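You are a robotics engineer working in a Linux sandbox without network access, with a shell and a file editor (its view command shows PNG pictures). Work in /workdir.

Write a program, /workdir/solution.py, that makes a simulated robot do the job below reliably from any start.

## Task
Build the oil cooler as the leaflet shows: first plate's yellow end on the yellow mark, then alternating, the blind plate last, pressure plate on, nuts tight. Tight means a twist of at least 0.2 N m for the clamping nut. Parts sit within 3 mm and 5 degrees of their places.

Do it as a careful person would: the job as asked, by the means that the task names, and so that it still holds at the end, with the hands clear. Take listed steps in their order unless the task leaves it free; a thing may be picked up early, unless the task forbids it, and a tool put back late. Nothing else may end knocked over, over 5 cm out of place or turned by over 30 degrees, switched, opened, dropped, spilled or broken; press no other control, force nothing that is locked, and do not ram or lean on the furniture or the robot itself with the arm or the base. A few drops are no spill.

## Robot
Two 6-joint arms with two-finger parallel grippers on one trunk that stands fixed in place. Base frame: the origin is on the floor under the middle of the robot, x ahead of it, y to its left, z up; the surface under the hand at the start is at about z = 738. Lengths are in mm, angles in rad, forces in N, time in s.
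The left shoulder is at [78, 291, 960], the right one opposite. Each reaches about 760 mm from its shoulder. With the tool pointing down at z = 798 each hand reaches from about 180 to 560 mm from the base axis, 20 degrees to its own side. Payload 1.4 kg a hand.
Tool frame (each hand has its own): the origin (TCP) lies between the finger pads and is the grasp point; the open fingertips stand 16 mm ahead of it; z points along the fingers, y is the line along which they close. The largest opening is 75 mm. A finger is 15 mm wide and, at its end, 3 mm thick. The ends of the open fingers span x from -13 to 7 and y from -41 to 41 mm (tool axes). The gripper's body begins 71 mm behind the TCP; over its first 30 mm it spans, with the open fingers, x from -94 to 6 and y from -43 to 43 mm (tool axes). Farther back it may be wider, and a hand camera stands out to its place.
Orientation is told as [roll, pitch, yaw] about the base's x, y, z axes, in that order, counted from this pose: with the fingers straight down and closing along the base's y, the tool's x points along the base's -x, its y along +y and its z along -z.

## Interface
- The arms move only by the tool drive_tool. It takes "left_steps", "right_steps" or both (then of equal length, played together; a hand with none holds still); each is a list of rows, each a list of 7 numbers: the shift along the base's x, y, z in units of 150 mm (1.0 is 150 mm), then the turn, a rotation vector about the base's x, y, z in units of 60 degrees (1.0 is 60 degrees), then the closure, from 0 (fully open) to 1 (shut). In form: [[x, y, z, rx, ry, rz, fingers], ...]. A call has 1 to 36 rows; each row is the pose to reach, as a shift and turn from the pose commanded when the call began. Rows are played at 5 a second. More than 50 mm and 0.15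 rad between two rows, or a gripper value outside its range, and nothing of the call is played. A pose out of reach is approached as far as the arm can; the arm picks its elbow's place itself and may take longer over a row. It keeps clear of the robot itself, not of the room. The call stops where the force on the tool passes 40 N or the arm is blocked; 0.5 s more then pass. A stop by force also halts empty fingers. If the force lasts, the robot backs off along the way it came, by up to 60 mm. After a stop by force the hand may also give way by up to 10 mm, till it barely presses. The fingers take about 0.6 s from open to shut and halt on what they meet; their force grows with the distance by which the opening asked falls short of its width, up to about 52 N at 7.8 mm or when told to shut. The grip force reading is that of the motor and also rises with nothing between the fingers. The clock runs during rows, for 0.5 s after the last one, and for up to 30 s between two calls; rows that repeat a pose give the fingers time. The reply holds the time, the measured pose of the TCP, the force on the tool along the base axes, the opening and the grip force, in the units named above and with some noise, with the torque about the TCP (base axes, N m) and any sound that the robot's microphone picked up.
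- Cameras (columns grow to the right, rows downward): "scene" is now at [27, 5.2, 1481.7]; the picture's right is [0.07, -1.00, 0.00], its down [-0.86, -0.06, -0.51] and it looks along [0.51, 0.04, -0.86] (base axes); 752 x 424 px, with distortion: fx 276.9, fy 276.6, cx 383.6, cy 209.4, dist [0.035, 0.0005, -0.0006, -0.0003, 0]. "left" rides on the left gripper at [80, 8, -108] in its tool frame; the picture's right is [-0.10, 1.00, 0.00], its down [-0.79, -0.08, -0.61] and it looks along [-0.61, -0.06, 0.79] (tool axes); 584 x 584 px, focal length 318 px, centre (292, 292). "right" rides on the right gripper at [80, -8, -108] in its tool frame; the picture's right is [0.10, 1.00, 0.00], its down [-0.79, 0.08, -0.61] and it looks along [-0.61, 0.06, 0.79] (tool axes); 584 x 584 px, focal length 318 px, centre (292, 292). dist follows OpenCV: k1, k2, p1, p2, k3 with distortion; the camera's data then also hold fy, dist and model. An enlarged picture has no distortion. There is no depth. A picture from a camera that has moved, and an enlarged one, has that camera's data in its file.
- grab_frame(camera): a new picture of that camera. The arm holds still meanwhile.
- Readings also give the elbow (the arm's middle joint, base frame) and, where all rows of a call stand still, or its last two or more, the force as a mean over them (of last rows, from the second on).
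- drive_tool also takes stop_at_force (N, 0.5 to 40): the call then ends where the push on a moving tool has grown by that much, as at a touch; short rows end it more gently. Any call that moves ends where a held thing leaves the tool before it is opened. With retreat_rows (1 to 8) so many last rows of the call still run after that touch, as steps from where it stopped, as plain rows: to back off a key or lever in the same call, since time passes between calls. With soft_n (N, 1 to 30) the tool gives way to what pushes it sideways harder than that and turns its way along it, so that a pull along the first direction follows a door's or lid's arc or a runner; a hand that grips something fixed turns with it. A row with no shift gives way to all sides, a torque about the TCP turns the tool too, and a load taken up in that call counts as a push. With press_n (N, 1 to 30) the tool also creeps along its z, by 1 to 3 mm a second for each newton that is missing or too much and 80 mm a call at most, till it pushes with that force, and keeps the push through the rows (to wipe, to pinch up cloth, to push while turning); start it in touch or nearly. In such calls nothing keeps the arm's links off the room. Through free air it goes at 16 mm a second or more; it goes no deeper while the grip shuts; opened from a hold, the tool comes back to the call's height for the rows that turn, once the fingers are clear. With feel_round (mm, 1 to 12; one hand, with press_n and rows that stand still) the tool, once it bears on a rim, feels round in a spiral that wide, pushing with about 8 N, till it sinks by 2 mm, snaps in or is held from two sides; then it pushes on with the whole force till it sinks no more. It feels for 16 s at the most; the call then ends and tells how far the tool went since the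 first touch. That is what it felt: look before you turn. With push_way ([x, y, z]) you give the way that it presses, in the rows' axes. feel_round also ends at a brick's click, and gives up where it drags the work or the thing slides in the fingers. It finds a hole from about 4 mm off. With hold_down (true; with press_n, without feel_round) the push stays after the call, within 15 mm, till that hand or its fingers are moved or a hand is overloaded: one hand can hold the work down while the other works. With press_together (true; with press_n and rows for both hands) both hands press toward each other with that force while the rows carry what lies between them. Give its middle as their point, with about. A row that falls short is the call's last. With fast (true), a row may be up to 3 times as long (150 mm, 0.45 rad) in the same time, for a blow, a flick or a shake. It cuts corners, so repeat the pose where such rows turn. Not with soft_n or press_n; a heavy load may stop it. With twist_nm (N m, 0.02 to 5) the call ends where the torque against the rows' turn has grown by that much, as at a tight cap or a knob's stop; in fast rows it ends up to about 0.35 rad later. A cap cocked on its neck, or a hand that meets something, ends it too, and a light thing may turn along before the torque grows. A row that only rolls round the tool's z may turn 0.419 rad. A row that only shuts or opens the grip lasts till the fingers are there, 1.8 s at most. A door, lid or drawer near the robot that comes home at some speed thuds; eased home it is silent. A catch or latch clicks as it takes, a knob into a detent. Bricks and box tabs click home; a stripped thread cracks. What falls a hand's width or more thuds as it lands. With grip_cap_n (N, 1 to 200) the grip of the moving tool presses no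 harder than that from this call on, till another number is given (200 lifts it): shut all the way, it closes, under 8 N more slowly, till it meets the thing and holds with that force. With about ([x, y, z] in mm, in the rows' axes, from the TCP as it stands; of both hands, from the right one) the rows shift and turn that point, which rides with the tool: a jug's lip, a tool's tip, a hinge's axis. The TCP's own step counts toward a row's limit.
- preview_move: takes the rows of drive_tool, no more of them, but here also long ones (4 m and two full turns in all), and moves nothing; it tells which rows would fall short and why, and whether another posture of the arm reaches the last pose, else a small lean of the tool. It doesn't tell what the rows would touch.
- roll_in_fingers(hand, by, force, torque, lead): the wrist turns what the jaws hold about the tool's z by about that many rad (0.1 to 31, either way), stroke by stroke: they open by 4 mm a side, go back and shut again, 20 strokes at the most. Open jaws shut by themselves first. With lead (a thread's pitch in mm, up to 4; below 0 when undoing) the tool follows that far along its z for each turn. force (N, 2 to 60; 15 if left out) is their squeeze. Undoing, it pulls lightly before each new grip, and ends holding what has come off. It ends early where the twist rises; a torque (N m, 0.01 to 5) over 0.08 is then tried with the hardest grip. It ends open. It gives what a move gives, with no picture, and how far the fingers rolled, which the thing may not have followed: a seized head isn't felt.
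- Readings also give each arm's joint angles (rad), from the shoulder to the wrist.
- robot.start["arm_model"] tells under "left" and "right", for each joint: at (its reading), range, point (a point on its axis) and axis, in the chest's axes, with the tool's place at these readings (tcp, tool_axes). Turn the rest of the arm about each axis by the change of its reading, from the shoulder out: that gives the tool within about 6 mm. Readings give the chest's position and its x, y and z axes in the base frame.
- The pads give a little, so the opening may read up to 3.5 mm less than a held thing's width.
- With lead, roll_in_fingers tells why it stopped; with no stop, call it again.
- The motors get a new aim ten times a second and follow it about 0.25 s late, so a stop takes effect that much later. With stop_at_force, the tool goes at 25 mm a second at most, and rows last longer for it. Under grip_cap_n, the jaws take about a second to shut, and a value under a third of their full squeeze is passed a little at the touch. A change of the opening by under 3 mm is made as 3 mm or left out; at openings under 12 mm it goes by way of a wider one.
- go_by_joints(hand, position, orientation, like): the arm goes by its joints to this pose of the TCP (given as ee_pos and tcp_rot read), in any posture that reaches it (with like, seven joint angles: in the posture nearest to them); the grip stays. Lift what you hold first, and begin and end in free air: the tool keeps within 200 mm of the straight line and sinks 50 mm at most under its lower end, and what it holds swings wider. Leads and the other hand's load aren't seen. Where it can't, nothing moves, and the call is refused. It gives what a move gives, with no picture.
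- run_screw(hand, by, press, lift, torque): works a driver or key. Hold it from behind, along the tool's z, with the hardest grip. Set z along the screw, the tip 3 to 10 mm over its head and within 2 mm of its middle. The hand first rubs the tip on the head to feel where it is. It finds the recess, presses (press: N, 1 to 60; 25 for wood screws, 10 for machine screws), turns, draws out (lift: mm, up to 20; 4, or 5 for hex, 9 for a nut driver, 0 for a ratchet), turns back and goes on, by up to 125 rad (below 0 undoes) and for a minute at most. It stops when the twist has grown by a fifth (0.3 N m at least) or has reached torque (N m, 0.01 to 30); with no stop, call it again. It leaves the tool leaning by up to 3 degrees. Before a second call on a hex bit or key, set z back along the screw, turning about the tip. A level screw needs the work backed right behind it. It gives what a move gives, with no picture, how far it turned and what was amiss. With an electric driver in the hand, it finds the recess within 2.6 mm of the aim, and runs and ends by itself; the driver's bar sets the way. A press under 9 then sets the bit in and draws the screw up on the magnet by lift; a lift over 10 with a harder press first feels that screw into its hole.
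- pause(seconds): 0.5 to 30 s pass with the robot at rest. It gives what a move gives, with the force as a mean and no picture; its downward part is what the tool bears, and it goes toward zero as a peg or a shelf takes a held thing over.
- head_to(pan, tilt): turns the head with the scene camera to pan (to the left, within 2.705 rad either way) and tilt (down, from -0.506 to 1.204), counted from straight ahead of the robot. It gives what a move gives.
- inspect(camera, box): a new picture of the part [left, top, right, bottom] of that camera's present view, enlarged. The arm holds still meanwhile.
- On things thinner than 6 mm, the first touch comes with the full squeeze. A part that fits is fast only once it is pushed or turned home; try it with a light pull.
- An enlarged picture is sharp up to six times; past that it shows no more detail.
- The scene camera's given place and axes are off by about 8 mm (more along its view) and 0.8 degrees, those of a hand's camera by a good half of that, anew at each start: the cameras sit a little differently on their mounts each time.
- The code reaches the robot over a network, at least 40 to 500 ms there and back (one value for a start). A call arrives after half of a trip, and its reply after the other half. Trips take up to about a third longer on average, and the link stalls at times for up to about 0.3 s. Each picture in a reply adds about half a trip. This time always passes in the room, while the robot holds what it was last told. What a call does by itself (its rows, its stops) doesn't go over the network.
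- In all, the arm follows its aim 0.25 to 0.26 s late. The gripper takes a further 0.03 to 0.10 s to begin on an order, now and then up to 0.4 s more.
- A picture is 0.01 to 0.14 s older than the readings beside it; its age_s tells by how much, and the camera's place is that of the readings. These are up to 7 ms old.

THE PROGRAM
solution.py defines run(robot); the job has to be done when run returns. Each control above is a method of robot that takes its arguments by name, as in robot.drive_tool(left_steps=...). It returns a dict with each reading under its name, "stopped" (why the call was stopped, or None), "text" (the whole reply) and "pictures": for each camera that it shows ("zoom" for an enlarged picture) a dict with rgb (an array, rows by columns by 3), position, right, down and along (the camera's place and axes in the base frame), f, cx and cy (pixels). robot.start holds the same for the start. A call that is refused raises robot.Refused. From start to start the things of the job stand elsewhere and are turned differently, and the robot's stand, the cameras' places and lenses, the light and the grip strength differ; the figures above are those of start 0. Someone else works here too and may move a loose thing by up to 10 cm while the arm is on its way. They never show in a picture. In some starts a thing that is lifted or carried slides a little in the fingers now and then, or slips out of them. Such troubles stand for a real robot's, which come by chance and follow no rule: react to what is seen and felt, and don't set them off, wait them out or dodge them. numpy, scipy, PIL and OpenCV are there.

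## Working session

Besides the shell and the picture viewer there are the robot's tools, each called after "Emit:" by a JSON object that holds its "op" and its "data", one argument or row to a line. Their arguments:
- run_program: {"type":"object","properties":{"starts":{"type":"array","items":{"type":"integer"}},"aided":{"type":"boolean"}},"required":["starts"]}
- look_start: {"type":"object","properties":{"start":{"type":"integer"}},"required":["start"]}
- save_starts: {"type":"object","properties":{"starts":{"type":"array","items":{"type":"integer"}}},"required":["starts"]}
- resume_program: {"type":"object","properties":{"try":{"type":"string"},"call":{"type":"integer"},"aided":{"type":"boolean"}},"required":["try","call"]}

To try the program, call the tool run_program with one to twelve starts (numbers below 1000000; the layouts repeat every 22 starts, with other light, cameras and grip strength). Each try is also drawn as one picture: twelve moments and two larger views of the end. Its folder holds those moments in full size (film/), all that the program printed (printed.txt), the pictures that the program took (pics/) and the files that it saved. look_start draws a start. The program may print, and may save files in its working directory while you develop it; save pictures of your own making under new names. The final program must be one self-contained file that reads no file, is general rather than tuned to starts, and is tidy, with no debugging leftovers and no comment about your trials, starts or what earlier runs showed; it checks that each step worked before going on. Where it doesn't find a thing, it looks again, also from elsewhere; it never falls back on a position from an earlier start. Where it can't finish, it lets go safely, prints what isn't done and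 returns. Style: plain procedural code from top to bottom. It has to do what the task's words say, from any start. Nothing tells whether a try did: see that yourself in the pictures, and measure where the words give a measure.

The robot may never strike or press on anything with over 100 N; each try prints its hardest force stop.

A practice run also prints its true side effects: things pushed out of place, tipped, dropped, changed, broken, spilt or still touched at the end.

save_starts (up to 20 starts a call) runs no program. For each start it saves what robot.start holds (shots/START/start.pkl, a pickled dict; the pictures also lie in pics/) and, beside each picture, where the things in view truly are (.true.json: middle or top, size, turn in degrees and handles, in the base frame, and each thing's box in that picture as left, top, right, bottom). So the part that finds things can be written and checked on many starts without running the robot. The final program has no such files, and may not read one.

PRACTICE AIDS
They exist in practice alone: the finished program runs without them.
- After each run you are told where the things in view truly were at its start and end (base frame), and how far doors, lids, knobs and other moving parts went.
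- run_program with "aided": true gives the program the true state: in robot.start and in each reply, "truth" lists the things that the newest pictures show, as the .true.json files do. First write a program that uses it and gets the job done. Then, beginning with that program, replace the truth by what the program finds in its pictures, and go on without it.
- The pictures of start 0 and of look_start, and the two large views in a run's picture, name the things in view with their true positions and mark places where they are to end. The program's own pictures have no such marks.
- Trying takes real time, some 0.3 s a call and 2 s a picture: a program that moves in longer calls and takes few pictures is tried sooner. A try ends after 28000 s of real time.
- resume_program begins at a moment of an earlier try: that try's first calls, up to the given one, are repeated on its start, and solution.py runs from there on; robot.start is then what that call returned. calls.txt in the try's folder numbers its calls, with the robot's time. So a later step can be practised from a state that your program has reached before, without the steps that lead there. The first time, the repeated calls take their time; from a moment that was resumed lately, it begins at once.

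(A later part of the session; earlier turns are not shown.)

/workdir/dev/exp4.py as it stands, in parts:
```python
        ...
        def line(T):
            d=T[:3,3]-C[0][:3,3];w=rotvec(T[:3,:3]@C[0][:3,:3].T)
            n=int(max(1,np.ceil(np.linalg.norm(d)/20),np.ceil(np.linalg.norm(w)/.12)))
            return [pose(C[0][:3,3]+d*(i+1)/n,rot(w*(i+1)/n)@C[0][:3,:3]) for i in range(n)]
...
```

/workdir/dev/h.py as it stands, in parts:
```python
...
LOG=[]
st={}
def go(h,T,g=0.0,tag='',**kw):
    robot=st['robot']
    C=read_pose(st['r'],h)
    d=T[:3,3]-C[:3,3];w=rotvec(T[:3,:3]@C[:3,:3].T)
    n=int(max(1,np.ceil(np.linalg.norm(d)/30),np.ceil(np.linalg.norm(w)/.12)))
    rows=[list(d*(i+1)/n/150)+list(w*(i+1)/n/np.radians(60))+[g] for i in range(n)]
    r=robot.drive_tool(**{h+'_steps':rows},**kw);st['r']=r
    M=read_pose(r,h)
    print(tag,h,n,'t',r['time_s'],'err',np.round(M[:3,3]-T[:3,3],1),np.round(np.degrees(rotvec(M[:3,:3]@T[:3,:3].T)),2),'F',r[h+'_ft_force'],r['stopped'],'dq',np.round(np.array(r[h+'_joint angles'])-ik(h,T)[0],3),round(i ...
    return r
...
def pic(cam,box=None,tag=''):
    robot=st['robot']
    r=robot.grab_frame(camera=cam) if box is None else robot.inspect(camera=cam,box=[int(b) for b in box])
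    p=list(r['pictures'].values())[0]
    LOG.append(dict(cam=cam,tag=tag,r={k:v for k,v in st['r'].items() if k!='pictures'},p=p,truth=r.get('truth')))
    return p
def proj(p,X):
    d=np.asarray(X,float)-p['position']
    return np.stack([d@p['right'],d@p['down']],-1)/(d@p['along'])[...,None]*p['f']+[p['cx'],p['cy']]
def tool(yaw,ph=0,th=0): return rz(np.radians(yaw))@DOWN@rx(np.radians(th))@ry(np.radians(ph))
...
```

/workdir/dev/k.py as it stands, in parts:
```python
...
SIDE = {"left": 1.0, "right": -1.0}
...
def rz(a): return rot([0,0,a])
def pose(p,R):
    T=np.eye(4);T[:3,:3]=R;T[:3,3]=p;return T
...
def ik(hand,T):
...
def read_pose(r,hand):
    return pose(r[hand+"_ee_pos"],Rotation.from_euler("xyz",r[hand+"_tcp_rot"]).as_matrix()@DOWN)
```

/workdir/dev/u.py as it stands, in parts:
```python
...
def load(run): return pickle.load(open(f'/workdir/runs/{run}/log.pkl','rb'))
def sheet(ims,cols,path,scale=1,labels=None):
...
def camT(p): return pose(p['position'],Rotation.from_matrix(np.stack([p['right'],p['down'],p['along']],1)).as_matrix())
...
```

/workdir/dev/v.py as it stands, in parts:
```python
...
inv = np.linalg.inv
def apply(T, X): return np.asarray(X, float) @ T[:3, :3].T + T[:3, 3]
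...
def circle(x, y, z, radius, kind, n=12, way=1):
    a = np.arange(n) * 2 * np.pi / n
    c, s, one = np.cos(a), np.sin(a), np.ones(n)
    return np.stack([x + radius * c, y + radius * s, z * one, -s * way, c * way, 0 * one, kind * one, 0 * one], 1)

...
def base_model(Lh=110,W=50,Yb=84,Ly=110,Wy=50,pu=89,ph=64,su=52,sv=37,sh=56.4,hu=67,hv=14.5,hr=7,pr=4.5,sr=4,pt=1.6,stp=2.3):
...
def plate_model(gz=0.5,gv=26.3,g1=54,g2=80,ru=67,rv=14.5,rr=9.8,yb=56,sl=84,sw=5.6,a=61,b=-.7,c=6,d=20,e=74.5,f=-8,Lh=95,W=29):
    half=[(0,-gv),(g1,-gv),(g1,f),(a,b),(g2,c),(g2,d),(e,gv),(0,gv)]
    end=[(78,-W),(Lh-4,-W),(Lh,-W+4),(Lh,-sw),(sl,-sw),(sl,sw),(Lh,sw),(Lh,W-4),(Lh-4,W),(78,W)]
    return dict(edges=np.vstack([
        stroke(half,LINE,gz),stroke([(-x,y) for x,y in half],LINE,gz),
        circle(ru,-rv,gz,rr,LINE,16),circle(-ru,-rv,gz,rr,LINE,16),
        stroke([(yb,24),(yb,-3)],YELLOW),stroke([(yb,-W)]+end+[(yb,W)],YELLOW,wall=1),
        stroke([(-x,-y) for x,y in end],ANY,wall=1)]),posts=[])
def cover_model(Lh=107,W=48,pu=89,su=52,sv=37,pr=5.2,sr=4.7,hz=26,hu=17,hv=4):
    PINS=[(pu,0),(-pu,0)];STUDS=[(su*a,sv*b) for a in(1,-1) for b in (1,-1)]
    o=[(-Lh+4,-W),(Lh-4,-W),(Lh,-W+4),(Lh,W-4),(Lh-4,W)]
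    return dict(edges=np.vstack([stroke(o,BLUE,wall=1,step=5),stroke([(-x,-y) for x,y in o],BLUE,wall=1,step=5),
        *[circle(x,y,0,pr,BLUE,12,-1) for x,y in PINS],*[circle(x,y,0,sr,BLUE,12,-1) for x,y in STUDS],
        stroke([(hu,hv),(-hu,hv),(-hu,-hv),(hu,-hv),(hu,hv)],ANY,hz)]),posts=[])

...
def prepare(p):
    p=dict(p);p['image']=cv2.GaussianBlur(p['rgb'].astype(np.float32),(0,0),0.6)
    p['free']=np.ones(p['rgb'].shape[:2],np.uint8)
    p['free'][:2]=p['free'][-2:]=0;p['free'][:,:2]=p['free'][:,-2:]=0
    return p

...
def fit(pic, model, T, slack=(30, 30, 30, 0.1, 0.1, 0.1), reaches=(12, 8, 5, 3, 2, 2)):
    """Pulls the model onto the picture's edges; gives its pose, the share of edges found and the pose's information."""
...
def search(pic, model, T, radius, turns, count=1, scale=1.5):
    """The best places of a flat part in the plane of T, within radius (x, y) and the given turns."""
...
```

```bash
cd /workdir/dev; python3 -c "import matplotlib; print(matplotlib.__version__)"; cat > t4.py <<'E'
from u import *
np.set_printoptions(suppress=True,linewidth=200,precision=1)
J6=[0,1,3,4,5,6]
ims=[]
for run in ('007_start1','007_start9'):
    D=pickle.load(open(f'/workdir/runs/{run}/D.pkl','rb'))
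    for hand in SIDE:
        d=[x for x in D if x[0]==hand]
        qc=np.array([ik(hand,x[2])[0] for x in d])[:,J6];qr=np.array([ik(hand,read_pose(x[3],hand))[0] for x in d])[:,J6]
        qj=np.array([x[3][hand+'_joint angles'] for x in d])[:,J6]
        print(run,hand,'ik-vs-joints',1000*(qr-qj).std(0),[(x[3][hand+'_gripper_width'],x[3][hand+'_grasp_force']) for x in d if x[1]=='grip'])
        qr=qj
        e=(qc-qr)*1000;dq=np.r_[np.zeros((1,6)),np.diff(qr,axis=0)]*1000
        tag=np.array([x[1] for x in d])
        for t in ('rand','ramp'):
            for sg in (1,-1):
                m=[(tag==t)&(dq[:,j]*sg>2) for j in range(6)]
                print(' ',t,sg,np.array([e[m[j],j].mean() for j in range(6)]),np.array([e[m[j],j].std() for j in range(6)]))
        print('  dith',e[tag=='dith'].mean(0),e[tag=='dith'].std(0),'still',dq[tag=='still'].std(0))
        im=np.full((6*110,len(d)*6,3),255,np.uint8)
        for j in range(6):
            cv2.line(im,(0,j*110+55),(len(d)*6,j*110+55),(200,200,200))
            for i in range(len(d)):
                cv2.circle(im,(i*6+3,int(j*110+55-e[i,j]*2.5)),2,(255,0,0) if dq[i,j]>1.5 else (0,0,255) if dq[i,j]<-1.5 else (0,0,0),-1)
                if tag[i]!=tag[i-1]: cv2.line(im,(i*6,0),(i*6,660),(220,220,220));cv2.putText(im,tag[i],(i*6,10),0,.35,(0,0,0))
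        ims.append(im)
sheet(ims[:2],2,'a.png')
E
python3 t4.py
```

```text
007_start1 left ik-vs-joints [0.7 1.  1.7 1.2 0.8 0.9] [(75.0, 0.0), (56.0, 0.0), (30.0, 0.1), (8.0, 0.1), (0.0, 44.9), (75.0, 0.1)]
  rand 1 [ 4.3 15.4  5.9  7.9  5.6  4.7] [2.3 3.9 6.5 6.  1.7 2.7]
  rand -1 [ -3.5 -13.7 -14.   -3.3  -4.7  -2.5] [2.4 6.3 6.8 5.1 2.9 1.6]
  ramp 1 [ 3.1  7.9 -2.4  0.9  4.8  4.4] [2.4 8.6 7.7 4.1 2.4 3.3]
  ramp -1 [-3.1 -9.  -5.9  1.8 -3.5 -5.4] [3.5 7.9 4.7 4.6 4.8 3.4]
  dith [-0.8 -2.3 -2.2  0.4 -0.2  0.2] [1.  2.6 4.5 3.9 1.6 1.9] still [0.3 1.3 0.  0.7 0.  0. ]
007_start1 right ik-vs-joints [0.6 1.  1.6 1.3 0.8 0.9] [(75.0, 0.0), (56.0, 0.0), (30.0, 0.0), (8.0, 0.0), (0.0, 44.9), (74.9, 0.0)]
  rand 1 [ 4.4 18.2  0.6 11.3  5.5  5.3] [1.9 6.2 6.5 7.  2.  2.9]
  rand -1 [ -3.3 -10.6 -21.1   0.6  -3.7  -4.4] [ 1.8  4.4 11.4  5.   2.3  2.1]
  ramp 1 [ 3.8 10.4 -3.1  3.1  4.6  7.1] [2.7 3.4 5.5 4.9 4.5 2.8]
  ramp -1 [ -2.9 -10.   -7.    3.6  -4.   -3.6] [3.  5.1 5.3 4.9 2.7 3.3]
  dith [ 0.6  0.5 -7.6  4.4  0.5  0.2] [1.5 2.3 3.8 3.  1.5 1.8] still [0.  0.3 0.3 0.  0.  0. ]
007_start9 left ik-vs-joints [0.7 1.2 1.9 1.4 0.9 0.9] [(75.0, 0.0), (56.0, 0.0), (30.0, 0.0), (8.0, 0.1), (0.0, 46.5), (74.6, 0.0)]
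  rand 1 [ 3.5 12.2  3.6  9.8  3.   4.9] [2.3 8.5 7.5 7.  2.7 2.5]
  rand -1 [ -3.3 -13.7 -13.6  -2.7  -6.3  -4.3] [ 2.8  4.4 11.2  4.4  2.9  3.2]
  ramp 1 [ 2.4  5.5 -0.1  0.3  2.9  3.7] [3.2 6.7 7.  3.9 2.8 3.2]
  ramp -1 [ -3.5 -11.6  -4.5  -0.5  -3.5  -5. ] [1.2 4.6 4.4 6.4 4.9 3.4]
  dith [-0.9 -1.4 -3.6  2.  -2.1  0. ] [1.6 3.6 4.3 4.5 1.8 2.2] still [0.  0.  0.  0.7 0.  0. ]
007_start9 right ik-vs-joints [0.8 1.2 1.9 1.5 1.  0.9] [(75.0, 0.0), (56.0, 0.0), (30.0, 0.0), (8.0, 0.1), (0.0, 46.7), (75.0, 0.1)]
  rand 1 [ 4.6 13.9  0.1  9.8  2.7  5.1] [ 2.5  8.7 10.8  7.8  2.   3.8]
  rand -1 [ -4.  -10.8 -16.3   1.4  -6.9  -6. ] [ 2.9  5.7 14.3  8.   1.6  2.1]
  ramp 1 [  2.    8.7 -10.6   5.3   2.2   3.7] [3.1 7.1 8.4 4.4 2.7 3.8]
  ramp -1 [ -4.4  -3.6 -10.4   6.8  -3.4  -5.4] [2.5 8.3 4.6 6.2 5.1 3.9]
  dith [-0.2  0.3 -8.6  5.2 -0.8  0.1] [2.  3.2 9.3 5.6 1.6 1.7] still [0.  0.3 0.3 0.  0.  0.3]Traceback (most recent call last):
  File "<string>", line 1, in <module>
    import matplotlib; print(matplotlib.__version__)
    ^^^^^^^^^^^^^^^^^
ModuleNotFoundError: No module named 'matplotlib'
```

View /workdir/dev/a.png

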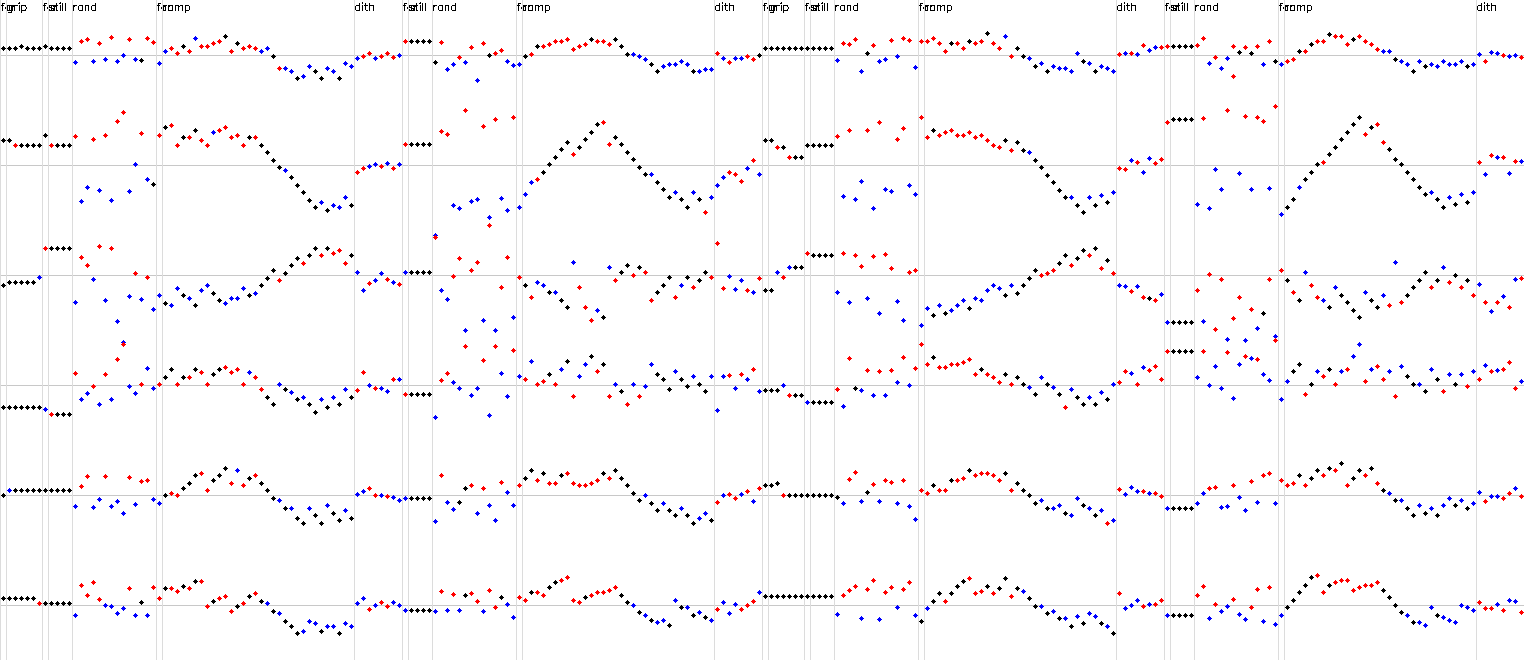

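```bash
cd /workdir; cat > dev/exp5.py <<'E'
def run(robot):
    st['r']=robot.start;st['robot']=robot
    import io,contextlib
    with contextlib.redirect_stdout(io.StringIO()):
        for h in SIDE: go(h,pose([270,450*SIDE[h],1005],tool(0)))
        st['r']=robot.head_to(pan=0.0,tilt=1.0)
        s=pic('scene')
        def view(X,w,tag):
            u=proj(s,X);k=s['f']*w/2/((np.array(X)-s['position'])@s['along'])
            pic('scene',[u[0]-k,u[1]-k*.56,u[0]+k,u[1]+k*.56],tag)
        view([490,0,750],1400,'all')
        t=robot.start['truth']
        c=np.mean([x['centre'] for x in t if x['name'] in('blind plate','pressure plate')],0)
        view(c+[0,0,50],400,'base')
        for y in (300,0,-300): view(c+[-10,y,0],700,'tile')
        for h in SIDE:
            for g in (0,.6):
                go(h,pose([380,c[1]+390*SIDE[h],960],tool(0)),g);pic(h,[172,200,412,440],'tips')
            pic(h,None,'hand')
    pickle.dump(LOG,open('log.pkl','wb'))
E
cat dev/k.py dev/h.py dev/exp5.py > solution.py
```

```text
(no output)
```

Emit:
{"op": "run_program", "data": {
  "starts": [0,1,2,4,5,7,11,13,14,15,16,19],
  "aided": true
}}

```text
start 0: the program ran to its end; ended at 17 s after 19 calls; force stops 0; side effects: none; picture: runs/008_start0/film.png
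truly, at the start (base frame, mm): channel plate middle [369.0, 332.0, 753.0], turned -91.0 degrees; channel plate middle [457.0, 331.0, 753.0], turned -91.0 degrees; channel plate middle [545.0, 330.0, 753.0], turned -91.0 degrees; channel plate middle [633.0, 328.0, 753.0], turned -91.0 degrees; channel plate middle [344.0, -184.0, 753.0], turned -87.0 degrees; channel plate middle [432.0, -180.0, 753.0], turned -87.0 degrees; channel plate middle [519.0, -176.0, 753.0], turned -87.0 degrees; channel plate middle [607.0, -172.0, 753.0], turned -87.0 degrees; blind plate middle [615.0, 84.0, 753.0], turned -89.0 degrees; pressure plate middle [360.0, 57.0, 754.0], turned -89.0 degrees; clamping nut middle [455.0, 468.0, 745.0], turned -85.0 degrees; clamping nut middle [505.0, 474.0, 745.0], turned -92.0 degrees; clamping nut middle [509.0, -356.0, 745.0], turned -89.0 degrees; clamping nut middle [584.0, -313.0, 745.0], turned -110.0 degrees; distance tube middle [452.0, -403.0, 820.0], turned -90.0 degrees; drive shaft middle [453.0, -461.0, 824.0], turned -90.0 degrees
truly, at the end (base frame, mm): channel plate middle [369.0, 332.0, 753.0], turned -91.0 degrees; channel plate middle [457.0, 331.0, 753.0], turned -91.0 degrees; channel plate middle [545.0, 330.0, 753.0], turned -91.0 degrees; channel plate middle [633.0, 328.0, 753.0], turned -91.0 degrees; channel plate middle [344.0, -184.0, 753.0], turned -87.0 degrees; channel plate middle [432.0, -180.0, 753.0], turned -87.0 degrees; channel plate middle [519.0, -176.0, 753.0], turned -87.0 degrees; channel plate middle [607.0, -172.0, 753.0], turned -87.0 degrees; blind plate middle [615.0, 84.0, 753.0], turned -89.0 degrees; pressure plate middle [360.0, 57.0, 754.0], turned -89.0 degrees; clamping nut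 middle [455.0, 468.0, 745.0], turned -85.0 degrees; clamping nut middle [505.0, 474.0, 745.0], turned -92.0 degrees; clamping nut middle [509.0, -356.0, 745.0], turned -89.0 degrees; clamping nut middle [584.0, -313.0, 745.0], turned -110.0 degrees; distance tube middle [452.0, -403.0, 820.0], turned -90.0 degrees; drive shaft middle [453.0, -461.0, 824.0], turned -90.0 degrees

start 1: the program ran to its end; ended at 11 s after 19 calls; force stops 0; side effects: none; picture: runs/008_start1/film.png
truly, at the start (base frame, mm): channel plate middle [407.0, 267.0, 760.0], turned -94.0 degrees; channel plate middle [495.0, 260.0, 760.0], turned -94.0 degrees; channel plate middle [583.0, 253.0, 760.0], turned -94.0 degrees; channel plate middle [670.0, 246.0, 760.0], turned -94.0 degrees; channel plate middle [364.0, -228.0, 760.0], turned -91.0 degrees; channel plate middle [452.0, -231.0, 760.0], turned -91.0 degrees; channel plate middle [540.0, -233.0, 760.0], turned -91.0 degrees; channel plate middle [628.0, -235.0, 760.0], turned -91.0 degrees; blind plate middle [652.0, -27.0, 760.0], turned -94.0 degrees; pressure plate middle [403.0, 3.0, 761.0], turned -86.0 degrees; clamping nut middle [428.0, 442.0, 752.0], turned 93.0 degrees; clamping nut middle [612.0, 384.0, 752.0], turned -79.0 degrees; clamping nut middle [425.0, -384.0, 752.0], turned -110.0 degrees; clamping nut middle [527.0, -369.0, 752.0], turned -82.0 degrees; distance tube middle [459.0, -458.0, 826.0], turned -92.0 degrees; drive shaft middle [457.0, -516.0, 831.0], turned -92.0 degrees
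truly, at the end (base frame, mm): channel plate middle [407.0, 267.0, 760.0], turned -94.0 degrees; channel plate middle [495.0, 260.0, 760.0], turned -94.0 degrees; channel plate middle [583.0, 253.0, 760.0], turned -94.0 degrees; channel plate middle [670.0, 246.0, 760.0], turned -94.0 degrees; channel plate middle [364.0, -228.0, 760.0], turned -91.0 degrees; channel plate middle [452.0, -231.0, 760.0], turned -91.0 degrees; channel plate middle [540.0, -233.0, 760.0], turned -91.0 degrees; channel plate middle [628.0, -235.0, 760.0], turned -91.0 degrees; blind plate middle [652.0, -27.0, 760.0], turned -94.0 degrees; pressure plate middle [403.0, 3.0, 761.0], turned -86.0 degrees; clamping nut middle [428.0, 442.0, 752.0], turned 93.0 degrees; clamping nut middle [612.0, 384.0, 752.0], turned -79.0 degrees; clamping nut middle [425.0, -384.0, 752.0], turned -110.0 degrees; clamping nut middle [527.0, -369.0, 752.0], turned -82.0 degrees; distance tube middle [459.0, -458.0, 826.0], turned -92.0 degrees; drive shaft middle [457.0, -516.0, 831.0], turned -92.0 degrees

start 2: the program ran to its end; ended at 16 s after 19 calls; force stops 0; side effects: none; picture: runs/008_start2/film.png
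truly, at the start (base frame, mm): channel plate middle [374.0, 324.0, 760.0], turned -88.0 degrees; channel plate middle [462.0, 327.0, 760.0], turned -88.0 degrees; channel plate middle [550.0, 330.0, 760.0], turned -88.0 degrees; channel plate middle [638.0, 332.0, 760.0], turned -88.0 degrees; channel plate middle [393.0, -157.0, 760.0], turned -80.0 degrees; channel plate middle [480.0, -141.0, 760.0], turned -80.0 degrees; channel plate middle [566.0, -125.0, 760.0], turned -80.0 degrees; channel plate middle [653.0, -109.0, 760.0], turned -80.0 degrees; blind plate middle [647.0, 119.0, 760.0], turned -80.0 degrees; pressure plate middle [376.0, 81.0, 761.0], turned -85.0 degrees; clamping nut middle [433.0, 477.0, 752.0], turned 38.0 degrees; clamping nut middle [494.0, 499.0, 752.0], turned -89.0 degrees; clamping nut middle [414.0, -295.0, 752.0], turned -110.0 degrees; clamping nut middle [525.0, -319.0, 752.0], turned -86.0 degrees; distance tube middle [518.0, -377.0, 826.0], turned -85.0 degrees; drive shaft middle [523.0, -435.0, 831.0], turned -85.0 degrees
truly, at the end (base frame, mm): channel plate middle [374.0, 324.0, 760.0], turned -88.0 degrees; channel plate middle [462.0, 327.0, 760.0], turned -88.0 degrees; channel plate middle [550.0, 330.0, 760.0], turned -88.0 degrees; channel plate middle [638.0, 332.0, 760.0], turned -88.0 degrees; channel plate middle [393.0, -157.0, 760.0], turned -80.0 degrees; channel plate middle [480.0, -141.0, 760.0], turned -80.0 degrees; channel plate middle [566.0, -125.0, 760.0], turned -80.0 degrees; channel plate middle [653.0, -109.0, 760.0], turned -80.0 degrees; blind plate middle [647.0, 119.0, 760.0], turned -80.0 degrees; pressure plate middle [376.0, 81.0, 761.0], turned -85.0 degrees; clamping nut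 middle [433.0, 477.0, 752.0], turned 38.0 degrees; clamping nut middle [494.0, 499.0, 752.0], turned -89.0 degrees; clamping nut middle [414.0, -295.0, 752.0], turned -110.0 degrees; clamping nut middle [525.0, -319.0, 752.0], turned -86.0 degrees; distance tube middle [518.0, -377.0, 826.0], turned -85.0 degrees; drive shaft middle [523.0, -435.0, 831.0], turned -85.0 degrees

start 4: the program ran to its end; ended at 19 s after 19 calls; force stops 0; side effects: none; picture: runs/008_start4/film.png
truly, at the start (base frame, mm): channel plate middle [379.0, 280.0, 752.0], turned -94.0 degrees; channel plate middle [467.0, 274.0, 752.0], turned -94.0 degrees; channel plate middle [555.0, 268.0, 752.0], turned -94.0 degrees; channel plate middle [642.0, 262.0, 752.0], turned -94.0 degrees; channel plate middle [371.0, -210.0, 752.0], turned -93.0 degrees; channel plate middle [458.0, -214.0, 752.0], turned -93.0 degrees; channel plate middle [546.0, -219.0, 752.0], turned -93.0 degrees; channel plate middle [634.0, -224.0, 752.0], turned -93.0 degrees; blind plate middle [625.0, 6.0, 752.0], turned -94.0 degrees; pressure plate middle [380.0, 27.0, 753.0], turned -93.0 degrees; clamping nut middle [503.0, 405.0, 744.0], turned -104.0 degrees; clamping nut middle [571.0, 408.0, 744.0], turned -92.0 degrees; clamping nut middle [447.0, -345.0, 744.0], turned -145.0 degrees; clamping nut middle [519.0, -411.0, 744.0], turned -67.0 degrees; plate rest middle [502.0, -217.0, 743.0], turned -93.0 degrees; distance tube middle [436.0, -455.0, 818.0], turned -93.0 degrees
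truly, at the end (base frame, mm): channel plate middle [379.0, 280.0, 752.0], turned -94.0 degrees; channel plate middle [467.0, 274.0, 752.0], turned -94.0 degrees; channel plate middle [555.0, 268.0, 752.0], turned -94.0 degrees; channel plate middle [642.0, 262.0, 752.0], turned -94.0 degrees; channel plate middle [371.0, -210.0, 752.0], turned -93.0 degrees; channel plate middle [458.0, -214.0, 752.0], turned -93.0 degrees; channel plate middle [546.0, -219.0, 752.0], turned -93.0 degrees; channel plate middle [634.0, -224.0, 752.0], turned -93.0 degrees; blind plate middle [625.0, 6.0, 752.0], turned -94.0 degrees; pressure plate middle [380.0, 27.0, 753.0], turned -93.0 degrees; clamping nut middle [503.0, 405.0, 744.0], turned -104.0 degrees; clamping nut middle [571.0, 408.0, 744.0], turned -92.0 degrees; clamping nut middle [447.0, -345.0, 744.0], turned -145.0 degrees; clamping nut middle [519.0, -411.0, 744.0], turned -67.0 degrees; distance tube middle [436.0, -455.0, 818.0], turned -93.0 degrees; drive shaft middle [433.0, -513.0, 822.0], turned -93.0 degrees

start 5: the program ran to its end; ended at 21 s after 19 calls; force stops 0; side effects: none; picture: runs/008_start5/film.png
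truly, at the start (base frame, mm): channel plate middle [375.0, 261.0, 762.0], turned -90.0 degrees; channel plate middle [463.0, 261.0, 762.0], turned -90.0 degrees; channel plate middle [551.0, 261.0, 762.0], turned -90.0 degrees; channel plate middle [639.0, 261.0, 762.0], turned -90.0 degrees; channel plate middle [393.0, -241.0, 762.0], turned -84.0 degrees; channel plate middle [481.0, -231.0, 762.0], turned -84.0 degrees; channel plate middle [568.0, -222.0, 762.0], turned -84.0 degrees; channel plate middle [656.0, -212.0, 762.0], turned -84.0 degrees; blind plate middle [657.0, 43.0, 762.0], turned -92.0 degrees; pressure plate middle [410.0, -1.0, 763.0], turned -84.0 degrees; clamping nut middle [425.0, 398.0, 754.0], turned -89.0 degrees; clamping nut middle [535.0, 411.0, 754.0], turned -70.0 degrees; clamping nut middle [453.0, -398.0, 754.0], turned 126.0 degrees; clamping nut middle [566.0, -414.0, 754.0], turned -78.0 degrees; plate rest middle [525.0, -226.0, 753.0], turned -84.0 degrees; plate rest middle [507.0, 261.0, 753.0], turned -90.0 degrees
truly, at the end (base frame, mm): channel plate middle [375.0, 261.0, 762.0], turned -90.0 degrees; channel plate middle [463.0, 261.0, 762.0], turned -90.0 degrees; channel plate middle [551.0, 261.0, 762.0], turned -90.0 degrees; channel plate middle [639.0, 261.0, 762.0], turned -90.0 degrees; channel plate middle [393.0, -241.0, 762.0], turned -84.0 degrees; channel plate middle [481.0, -231.0, 762.0], turned -84.0 degrees; channel plate middle [568.0, -222.0, 762.0], turned -84.0 degrees; channel plate middle [656.0, -212.0, 762.0], turned -84.0 degrees; blind plate middle [657.0, 43.0, 762.0], turned -92.0 degrees; pressure plate middle [410.0, -1.0, 763.0], turned -84.0 degrees; clamping nut middle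 [425.0, 398.0, 754.0], turned -89.0 degrees; clamping nut middle [535.0, 411.0, 754.0], turned -70.0 degrees; clamping nut middle [453.0, -398.0, 754.0], turned 126.0 degrees; clamping nut middle [566.0, -414.0, 754.0], turned -78.0 degrees; distance tube middle [508.0, -466.0, 829.0], turned -86.0 degrees; drive shaft middle [512.0, -524.0, 833.0], turned -86.0 degrees

start 7: the program ran to its end; ended at 22 s after 19 calls; force stops 0; side effects: none; picture: runs/008_start7/film.png
truly, at the start (base frame, mm): channel plate middle [370.0, 253.0, 747.0], turned -87.0 degrees; channel plate middle [458.0, 258.0, 747.0], turned -87.0 degrees; channel plate middle [546.0, 263.0, 747.0], turned -87.0 degrees; channel plate middle [634.0, 268.0, 747.0], turned -87.0 degrees; channel plate middle [420.0, -246.0, 747.0], turned -86.0 degrees; channel plate middle [507.0, -239.0, 747.0], turned -86.0 degrees; channel plate middle [595.0, -233.0, 747.0], turned -86.0 degrees; channel plate middle [683.0, -226.0, 747.0], turned -86.0 degrees; blind plate middle [658.0, 39.0, 747.0], turned -96.0 degrees; pressure plate middle [405.0, 13.0, 748.0], turned -85.0 degrees; clamping nut middle [343.0, 383.0, 739.0], turned -111.0 degrees; clamping nut middle [511.0, 400.0, 739.0], turned -83.0 degrees; clamping nut middle [410.0, -378.0, 739.0], turned -118.0 degrees; clamping nut middle [465.0, -396.0, 739.0], turned -114.0 degrees; plate rest middle [502.0, 261.0, 738.0], turned -87.0 degrees; plate rest middle [551.0, -236.0, 738.0], turned -86.0 degrees
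truly, at the end (base frame, mm): channel plate middle [370.0, 253.0, 747.0], turned -87.0 degrees; channel plate middle [458.0, 258.0, 747.0], turned -87.0 degrees; channel plate middle [546.0, 263.0, 747.0], turned -87.0 degrees; channel plate middle [634.0, 268.0, 747.0], turned -87.0 degrees; channel plate middle [420.0, -246.0, 747.0], turned -86.0 degrees; channel plate middle [507.0, -239.0, 747.0], turned -86.0 degrees; channel plate middle [595.0, -233.0, 747.0], turned -86.0 degrees; channel plate middle [683.0, -226.0, 747.0], turned -86.0 degrees; blind plate middle [658.0, 39.0, 747.0], turned -96.0 degrees; pressure plate middle [405.0, 13.0, 748.0], turned -85.0 degrees; clamping nut middle [343.0, 383.0, 739.0], turned -111.0 degrees; clamping nut middle [511.0, 400.0, 739.0], turned -83.0 degrees; clamping nut middle [410.0, -378.0, 739.0], turned -118.0 degrees; clamping nut middle [465.0, -396.0, 739.0], turned -114.0 degrees; distance tube middle [507.0, -479.0, 813.0], turned -87.0 degrees; drive shaft middle [510.0, -537.0, 818.0], turned -87.0 degrees

start 11: the program ran to its end; ended at 18 s after 19 calls; force stops 0; side effects: none; picture: runs/008_start11/film.png
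truly, at the start (base frame, mm): channel plate middle [367.0, 207.0, 762.0], turned -89.0 degrees; channel plate middle [455.0, 209.0, 762.0], turned -89.0 degrees; channel plate middle [543.0, 210.0, 762.0], turned -89.0 degrees; channel plate middle [631.0, 212.0, 762.0], turned -89.0 degrees; channel plate middle [350.0, -260.0, 762.0], turned -85.0 degrees; channel plate middle [438.0, -252.0, 762.0], turned -85.0 degrees; channel plate middle [525.0, -244.0, 762.0], turned -85.0 degrees; channel plate middle [613.0, -236.0, 762.0], turned -85.0 degrees; blind plate middle [626.0, -9.0, 762.0], turned -94.0 degrees; pressure plate middle [371.0, -30.0, 763.0], turned -87.0 degrees; clamping nut middle [443.0, 350.0, 754.0], turned -2.0 degrees; clamping nut middle [584.0, 371.0, 754.0], turned -75.0 degrees; clamping nut middle [389.0, -396.0, 754.0], turned -75.0 degrees; plate rest middle [482.0, -248.0, 753.0], turned -85.0 degrees; distance tube middle [453.0, -491.0, 828.0], turned -90.0 degrees; scrap tray middle [552.0, 583.0, 761.0], turned -90.0 degrees
truly, at the end (base frame, mm): channel plate middle [367.0, 207.0, 762.0], turned -89.0 degrees; channel plate middle [455.0, 209.0, 762.0], turned -89.0 degrees; channel plate middle [543.0, 210.0, 762.0], turned -89.0 degrees; channel plate middle [631.0, 212.0, 762.0], turned -89.0 degrees; channel plate middle [350.0, -260.0, 762.0], turned -85.0 degrees; channel plate middle [438.0, -252.0, 762.0], turned -85.0 degrees; channel plate middle [525.0, -244.0, 762.0], turned -85.0 degrees; channel plate middle [613.0, -236.0, 762.0], turned -85.0 degrees; blind plate middle [626.0, -9.0, 762.0], turned -94.0 degrees; pressure plate middle [371.0, -30.0, 763.0], turned -87.0 degrees; clamping nut middle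 [443.0, 350.0, 754.0], turned -2.0 degrees; clamping nut middle [584.0, 371.0, 754.0], turned -75.0 degrees; clamping nut middle [389.0, -396.0, 754.0], turned -75.0 degrees; clamping nut middle [594.0, -403.0, 754.0], turned -69.0 degrees; distance tube middle [453.0, -491.0, 828.0], turned -90.0 degrees; drive shaft middle [453.0, -549.0, 832.0], turned -90.0 degrees

start 13: the program ran to its end; ended at 12 s after 19 calls; force stops 0; side effects: none; picture: runs/008_start13/film.png
truly, at the start (base frame, mm): channel plate middle [364.0, 284.0, 752.0], turned -87.0 degrees; channel plate middle [452.0, 290.0, 752.0], turned -87.0 degrees; channel plate middle [540.0, 295.0, 752.0], turned -87.0 degrees; channel plate middle [628.0, 300.0, 752.0], turned -87.0 degrees; channel plate middle [339.0, -192.0, 752.0], turned -83.0 degrees; channel plate middle [427.0, -181.0, 752.0], turned -83.0 degrees; channel plate middle [514.0, -171.0, 752.0], turned -83.0 degrees; channel plate middle [601.0, -161.0, 752.0], turned -83.0 degrees; blind plate middle [637.0, 84.0, 752.0], turned -87.0 degrees; pressure plate middle [357.0, 59.0, 753.0], turned -90.0 degrees; clamping nut middle [372.0, 455.0, 744.0], turned -64.0 degrees; clamping nut middle [555.0, 449.0, 744.0], turned -64.0 degrees; clamping nut middle [438.0, -324.0, 744.0], turned -84.0 degrees; clamping nut middle [537.0, -325.0, 744.0], turned 18.0 degrees; distance tube middle [434.0, -409.0, 818.0], turned -91.0 degrees; drive shaft middle [433.0, -467.0, 822.0], turned -91.0 degrees
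truly, at the end (base frame, mm): channel plate middle [364.0, 284.0, 752.0], turned -87.0 degrees; channel plate middle [452.0, 290.0, 752.0], turned -87.0 degrees; channel plate middle [540.0, 295.0, 752.0], turned -87.0 degrees; channel plate middle [628.0, 300.0, 752.0], turned -87.0 degrees; channel plate middle [339.0, -192.0, 752.0], turned -83.0 degrees; channel plate middle [427.0, -181.0, 752.0], turned -83.0 degrees; channel plate middle [514.0, -171.0, 752.0], turned -83.0 degrees; channel plate middle [601.0, -161.0, 752.0], turned -83.0 degrees; blind plate middle [637.0, 84.0, 752.0], turned -87.0 degrees; pressure plate middle [357.0, 59.0, 753.0], turned -90.0 degrees; clamping nut middle [372.0, 455.0, 744.0], turned -64.0 degrees; clamping nut middle [555.0, 449.0, 744.0], turned -64.0 degrees; clamping nut middle [438.0, -324.0, 744.0], turned -84.0 degrees; clamping nut middle [537.0, -325.0, 744.0], turned 18.0 degrees; distance tube middle [434.0, -409.0, 818.0], turned -91.0 degrees; drive shaft middle [433.0, -467.0, 822.0], turned -91.0 degrees

start 14: the program ran to its end; ended at 14 s after 19 calls; force stops 0; side effects: none; picture: runs/008_start14/film.png
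truly, at the start (base frame, mm): channel plate middle [363.0, 327.0, 762.0], turned -94.0 degrees; channel plate middle [451.0, 322.0, 762.0], turned -94.0 degrees; channel plate middle [539.0, 316.0, 762.0], turned -94.0 degrees; channel plate middle [626.0, 310.0, 762.0], turned -94.0 degrees; channel plate middle [351.0, -163.0, 762.0], turned -92.0 degrees; channel plate middle [439.0, -165.0, 762.0], turned -92.0 degrees; channel plate middle [527.0, -167.0, 762.0], turned -92.0 degrees; channel plate middle [615.0, -170.0, 762.0], turned -92.0 degrees; blind plate middle [627.0, 99.0, 762.0], turned -84.0 degrees; pressure plate middle [372.0, 89.0, 763.0], turned -85.0 degrees; clamping nut middle [375.0, 456.0, 754.0], turned -104.0 degrees; clamping nut middle [664.0, 460.0, 754.0], turned -101.0 degrees; clamping nut middle [349.0, -310.0, 754.0], turned 154.0 degrees; clamping nut middle [556.0, -343.0, 754.0], turned -86.0 degrees; distance tube middle [465.0, -395.0, 828.0], turned -89.0 degrees; drive shaft middle [465.0, -453.0, 832.0], turned -89.0 degrees
truly, at the end (base frame, mm): channel plate middle [363.0, 327.0, 762.0], turned -94.0 degrees; channel plate middle [451.0, 322.0, 762.0], turned -94.0 degrees; channel plate middle [539.0, 316.0, 762.0], turned -94.0 degrees; channel plate middle [626.0, 310.0, 762.0], turned -94.0 degrees; channel plate middle [351.0, -163.0, 762.0], turned -92.0 degrees; channel plate middle [439.0, -165.0, 762.0], turned -92.0 degrees; channel plate middle [527.0, -167.0, 762.0], turned -92.0 degrees; channel plate middle [615.0, -170.0, 762.0], turned -92.0 degrees; blind plate middle [627.0, 99.0, 762.0], turned -84.0 degrees; pressure plate middle [372.0, 89.0, 763.0], turned -85.0 degrees; clamping nut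 middle [375.0, 456.0, 754.0], turned -104.0 degrees; clamping nut middle [664.0, 460.0, 754.0], turned -101.0 degrees; clamping nut middle [349.0, -310.0, 754.0], turned 154.0 degrees; clamping nut middle [556.0, -343.0, 754.0], turned -86.0 degrees; distance tube middle [465.0, -395.0, 828.0], turned -89.0 degrees; drive shaft middle [465.0, -453.0, 832.0], turned -89.0 degrees

start 15: the program ran to its end; ended at 15 s after 19 calls; force stops 0; side effects: none; picture: runs/008_start15/film.png
truly, at the start (base frame, mm): channel plate middle [353.0, 291.0, 746.0], turned -92.0 degrees; channel plate middle [441.0, 288.0, 746.0], turned -92.0 degrees; channel plate middle [529.0, 286.0, 746.0], turned -92.0 degrees; channel plate middle [617.0, 283.0, 746.0], turned -92.0 degrees; channel plate middle [333.0, -206.0, 746.0], turned -90.0 degrees; channel plate middle [421.0, -206.0, 746.0], turned -90.0 degrees; channel plate middle [509.0, -206.0, 746.0], turned -90.0 degrees; channel plate middle [597.0, -206.0, 746.0], turned -90.0 degrees; blind plate middle [614.0, 73.0, 746.0], turned -83.0 degrees; pressure plate middle [361.0, 65.0, 747.0], turned -89.0 degrees; clamping nut middle [359.0, 418.0, 738.0], turned -73.0 degrees; clamping nut middle [524.0, 415.0, 738.0], turned -101.0 degrees; clamping nut middle [449.0, -363.0, 738.0], turned -108.0 degrees; plate rest middle [465.0, -206.0, 737.0], turned -90.0 degrees; plate rest middle [485.0, 287.0, 737.0], turned -92.0 degrees; distance tube middle [424.0, -433.0, 812.0], turned -92.0 degrees
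truly, at the end (base frame, mm): channel plate middle [353.0, 291.0, 746.0], turned -92.0 degrees; channel plate middle [441.0, 288.0, 746.0], turned -92.0 degrees; channel plate middle [529.0, 286.0, 746.0], turned -92.0 degrees; channel plate middle [617.0, 283.0, 746.0], turned -92.0 degrees; channel plate middle [333.0, -206.0, 746.0], turned -90.0 degrees; channel plate middle [421.0, -206.0, 746.0], turned -90.0 degrees; channel plate middle [509.0, -206.0, 746.0], turned -90.0 degrees; channel plate middle [597.0, -206.0, 746.0], turned -90.0 degrees; blind plate middle [614.0, 73.0, 746.0], turned -83.0 degrees; pressure plate middle [361.0, 65.0, 747.0], turned -89.0 degrees; clamping nut middle [359.0, 418.0, 738.0], turned -73.0 degrees; clamping nut middle [524.0, 415.0, 738.0], turned -101.0 degrees; clamping nut middle [449.0, -363.0, 738.0], turned -108.0 degrees; clamping nut middle [548.0, -362.0, 738.0], turned -58.0 degrees; distance tube middle [424.0, -433.0, 812.0], turned -92.0 degrees; drive shaft middle [423.0, -491.0, 817.0], turned -92.0 degrees

start 16: the program ran to its end; ended at 15 s after 19 calls; force stops 0; side effects: none; picture: runs/008_start16/film.png
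truly, at the start (base frame, mm): channel plate middle [345.0, 70.0, 760.0], turned -89.0 degrees; channel plate middle [433.0, 71.0, 760.0], turned -89.0 degrees; channel plate middle [521.0, 72.0, 760.0], turned -89.0 degrees; channel plate middle [609.0, 74.0, 760.0], turned -89.0 degrees; channel plate middle [346.0, -414.0, 760.0], turned -87.0 degrees; channel plate middle [433.0, -409.0, 760.0], turned -87.0 degrees; channel plate middle [521.0, -404.0, 760.0], turned -87.0 degrees; channel plate middle [609.0, -400.0, 760.0], turned -87.0 degrees; blind plate middle [610.0, -136.0, 760.0], turned -91.0 degrees; pressure plate middle [358.0, -175.0, 761.0], turned 111.0 degrees; clamping nut middle [431.0, 224.0, 752.0], turned -9.0 degrees; clamping nut middle [589.0, 229.0, 752.0], turned -70.0 degrees; clamping nut middle [372.0, -579.0, 752.0], turned -146.0 degrees; clamping nut middle [443.0, -545.0, 752.0], turned -74.0 degrees; plate rest middle [477.0, -407.0, 751.0], turned -87.0 degrees; scrap tray middle [531.0, 434.0, 759.0], turned -90.0 degrees
truly, at the end (base frame, mm): channel plate middle [345.0, 70.0, 760.0], turned -89.0 degrees; channel plate middle [433.0, 71.0, 760.0], turned -89.0 degrees; channel plate middle [521.0, 72.0, 760.0], turned -89.0 degrees; channel plate middle [609.0, 74.0, 760.0], turned -89.0 degrees; channel plate middle [346.0, -414.0, 760.0], turned -87.0 degrees; channel plate middle [433.0, -409.0, 760.0], turned -87.0 degrees; channel plate middle [521.0, -404.0, 760.0], turned -87.0 degrees; channel plate middle [609.0, -400.0, 760.0], turned -87.0 degrees; blind plate middle [610.0, -136.0, 760.0], turned -91.0 degrees; pressure plate middle [358.0, -175.0, 761.0], turned 111.0 degrees; clamping nut middle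 [431.0, 224.0, 752.0], turned -9.0 degrees; clamping nut middle [589.0, 229.0, 752.0], turned -70.0 degrees; clamping nut middle [372.0, -579.0, 752.0], turned -146.0 degrees; clamping nut middle [443.0, -545.0, 752.0], turned -74.0 degrees; distance tube middle [444.0, -640.0, 826.0], turned -90.0 degrees; drive shaft middle [445.0, -698.0, 830.0], turned -90.0 degrees

start 19: the program ran to its end; ended at 11 s after 19 calls; force stops 0; side effects: none; picture: runs/008_start19/film.png
truly, at the start (base frame, mm): channel plate middle [410.0, 390.0, 761.0], turned -100.0 degrees; channel plate middle [497.0, 375.0, 761.0], turned -100.0 degrees; channel plate middle [584.0, 360.0, 761.0], turned -100.0 degrees; channel plate middle [671.0, 346.0, 761.0], turned -100.0 degrees; channel plate middle [338.0, -91.0, 761.0], turned -98.0 degrees; channel plate middle [425.0, -103.0, 761.0], turned -98.0 degrees; channel plate middle [513.0, -115.0, 761.0], turned -98.0 degrees; channel plate middle [600.0, -126.0, 761.0], turned -98.0 degrees; blind plate middle [646.0, 139.0, 761.0], turned -96.0 degrees; pressure plate middle [387.0, 136.0, 762.0], turned -102.0 degrees; clamping nut middle [535.0, 505.0, 753.0], turned -28.0 degrees; clamping nut middle [636.0, 490.0, 753.0], turned -84.0 degrees; clamping nut middle [346.0, -263.0, 753.0], turned -65.0 degrees; clamping nut middle [522.0, -263.0, 753.0], turned -109.0 degrees; distance tube middle [404.0, -478.0, 827.0], turned -96.0 degrees; drive shaft middle [410.0, -420.0, 831.0], turned -96.0 degrees
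truly, at the end (base frame, mm): channel plate middle [410.0, 390.0, 761.0], turned -100.0 degrees; channel plate middle [497.0, 375.0, 761.0], turned -100.0 degrees; channel plate middle [584.0, 360.0, 761.0], turned -100.0 degrees; channel plate middle [671.0, 346.0, 761.0], turned -100.0 degrees; channel plate middle [338.0, -91.0, 761.0], turned -98.0 degrees; channel plate middle [425.0, -103.0, 761.0], turned -98.0 degrees; channel plate middle [513.0, -115.0, 761.0], turned -98.0 degrees; channel plate middle [600.0, -126.0, 761.0], turned -98.0 degrees; blind plate middle [646.0, 139.0, 761.0], turned -96.0 degrees; pressure plate middle [387.0, 136.0, 762.0], turned -102.0 degrees; clamping nut middle [535.0, 505.0, 753.0], turned -28.0 degrees; clamping nut middle [636.0, 490.0, 753.0], turned -84.0 degrees; clamping nut middle [346.0, -263.0, 753.0], turned -65.0 degrees; clamping nut middle [522.0, -263.0, 753.0], turned -109.0 degrees; distance tube middle [416.0, -363.0, 827.0], turned -96.0 degrees; drive shaft middle [410.0, -420.0, 831.0], turned -96.0 degrees
```

```bash
cd /workdir/dev; cat > t5.py <<'E'
from u import *
from v import *
import glob,time
np.set_printoptions(suppress=True,linewidth=200,precision=1)
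B=base_model(sh=57.2,pr=4.4,stp=2.15,hr=7.2);C=cover_model(pr=4.85,sr=4.4);Pm=plate_model(gz=.8,gv=26,g1=53.3,g2=79.5,sl=83.6,sw=5.4,a=60.3,b=-1,e=74,rr=9.7)
ims=[];out={}
for s in [0, 1, 2, 4, 5, 7, 11, 13, 14, 15, 16, 19]:
    L=load(f'008_start{s}')
    t=L[1]['truth']
    bl=[x for x in t if x['name']=='blind plate'][0];pp=[x for x in t if x['name']=='pressure plate'][0]
    c=np.mean([bl['centre'],pp['centre']],0)
    p=prepare(L[2]['p']);K=camT(p)
    T,sc=search(p,B,inv(K)@pose(c+[0,0,36],rz(np.pi/2)),(50,50),np.radians(np.arange(-16,17,2)))[0]
    T,q,_=fit(p,B,T);W=K@T
    p=prepare(L[4]['p'])
    Wt=pose(np.array(pp['centre'])-[0,0,9],rz(np.radians(pp['yaw'])))
    T,sc=search(p,C,inv(K)@Wt,(40,40),np.radians(np.arange(-4,5,2)))[0]
    T,q2,_=fit(p,C,T);Wp=K@T
    d=Wp[:3,3]-Wt[:3,3]
    yaw=np.arctan2(W[1,0],W[0,0]);Wb=pose(W[:3,3]-d,rz(yaw))
    out[s]=(Wb,t)
    print(s,round(q,2),round(q2,2),'scene err',d,np.degrees(W[:2,2]),'base',Wb[:3,3],np.degrees(yaw).round(1),'h',(Wb[2,3]-pp['foot_top_z'][0]).round(1),'blind',apply(inv(Wb),bl['centre'])[:2],round(bl['yaw']+180-np.degrees(yaw)),'cover',apply(inv(Wb),pp['centre'])[:2])
    ims.append(L[1]['p']['rgb'][40:360])
pickle.dump(out,open('t5.pkl','wb'))
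sheet([ims[i] for i in (0,3,6,7,8,10)],2,'a.png')
E
python3 t5.py
```

```text
0 0.96 1.0 scene err [-19.6 -10.7   4.9] [0.7 0.3] base [507.7  75.2 787.3] 89.7 h 50.3 blind [   9.4 -107.2] 1 cover [-19.1 147.6]
1 0.88 0.99 scene err [-2.9  2.7 -0.7] [ 0.  -0.8] base [535.   18.4 796.4] 88.0 h 52.4 blind [ -41.2 -118.6] -2 cover [-20.1 131.3]
2 0.94 1.0 scene err [-10.6  -5.6  13.4] [-0.1 -0.3] base [532.7 104.9 796.4] 95.3 h 52.4 blind [   3.6 -115.2] 5 cover [ -9.4 158.2]
4 0.91 1.0 scene err [ 2.4 -1.8  2.6] [-0.2  0.3] base [516.7  20.8 788.1] 87.1 h 52.1 blind [  -9.3 -108.9] -1 cover [ -0.7 136.8]
5 0.91 0.99 scene err [ 1.7  9.5 14.9] [-0.6 -0.8] base [533.3  14.5 800.1] 93.1 h 54.1 blind [  21.8 -125.1] -5 cover [ -8.7 124. ]
7 0.92 0.99 scene err [17.1 -1.  -0.2] [-0.1  0.5] base [537.    2.2 783.8] 92.9 h 52.8 blind [  30.7 -122.7] -9 cover [ 17.4 131.3]
11 0.92 0.99 scene err [-13.1  -0.2  -7.5] [0.2 0.1] base [511.6 -12.9 797.5] 89.5 h 51.5 blind [   5.  -114.4] -3 cover [-18.4 140.4]
13 0.93 1.0 scene err [-7.4  2.4 10.7] [ 0.3 -0. ] base [495.8  71.6 787.5] 90.5 h 51.5 blind [  11.2 -141.3] 3 cover [-11.5 138.9]
14 0.54 0.99 scene err [-1.  10.2 28. ] [-2.9 -0.3] base [528.   86.9 782.4] 89.9 h 36.4 blind [ 12.4 -99. ] 6 cover [  1.7 156. ]
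15 0.92 1.0 scene err [ 2.1 14.5 -8. ] [-0.2 -0.2] base [494.6  45.1 782.9] 89.0 h 52.9 blind [  29.9 -118.9] 8 cover [ 17.6 134. ]
16 0.9 0.99 scene err [  2.4 -16.5   3.1] [-0.2  0. ] base [ 496.4 -161.4  797.3] 90.1 h 53.3 blind [  25.2 -113.7] -1 cover [-13.3 138.4]
19 0.91 0.99 scene err [11.1  4.2 -3.7] [-0.5  0. ] base [524.6 108.1 798.7] 84.2 h 53.7 blind [  42.9 -117.6] 0 cover [ 14.  139.7]
```

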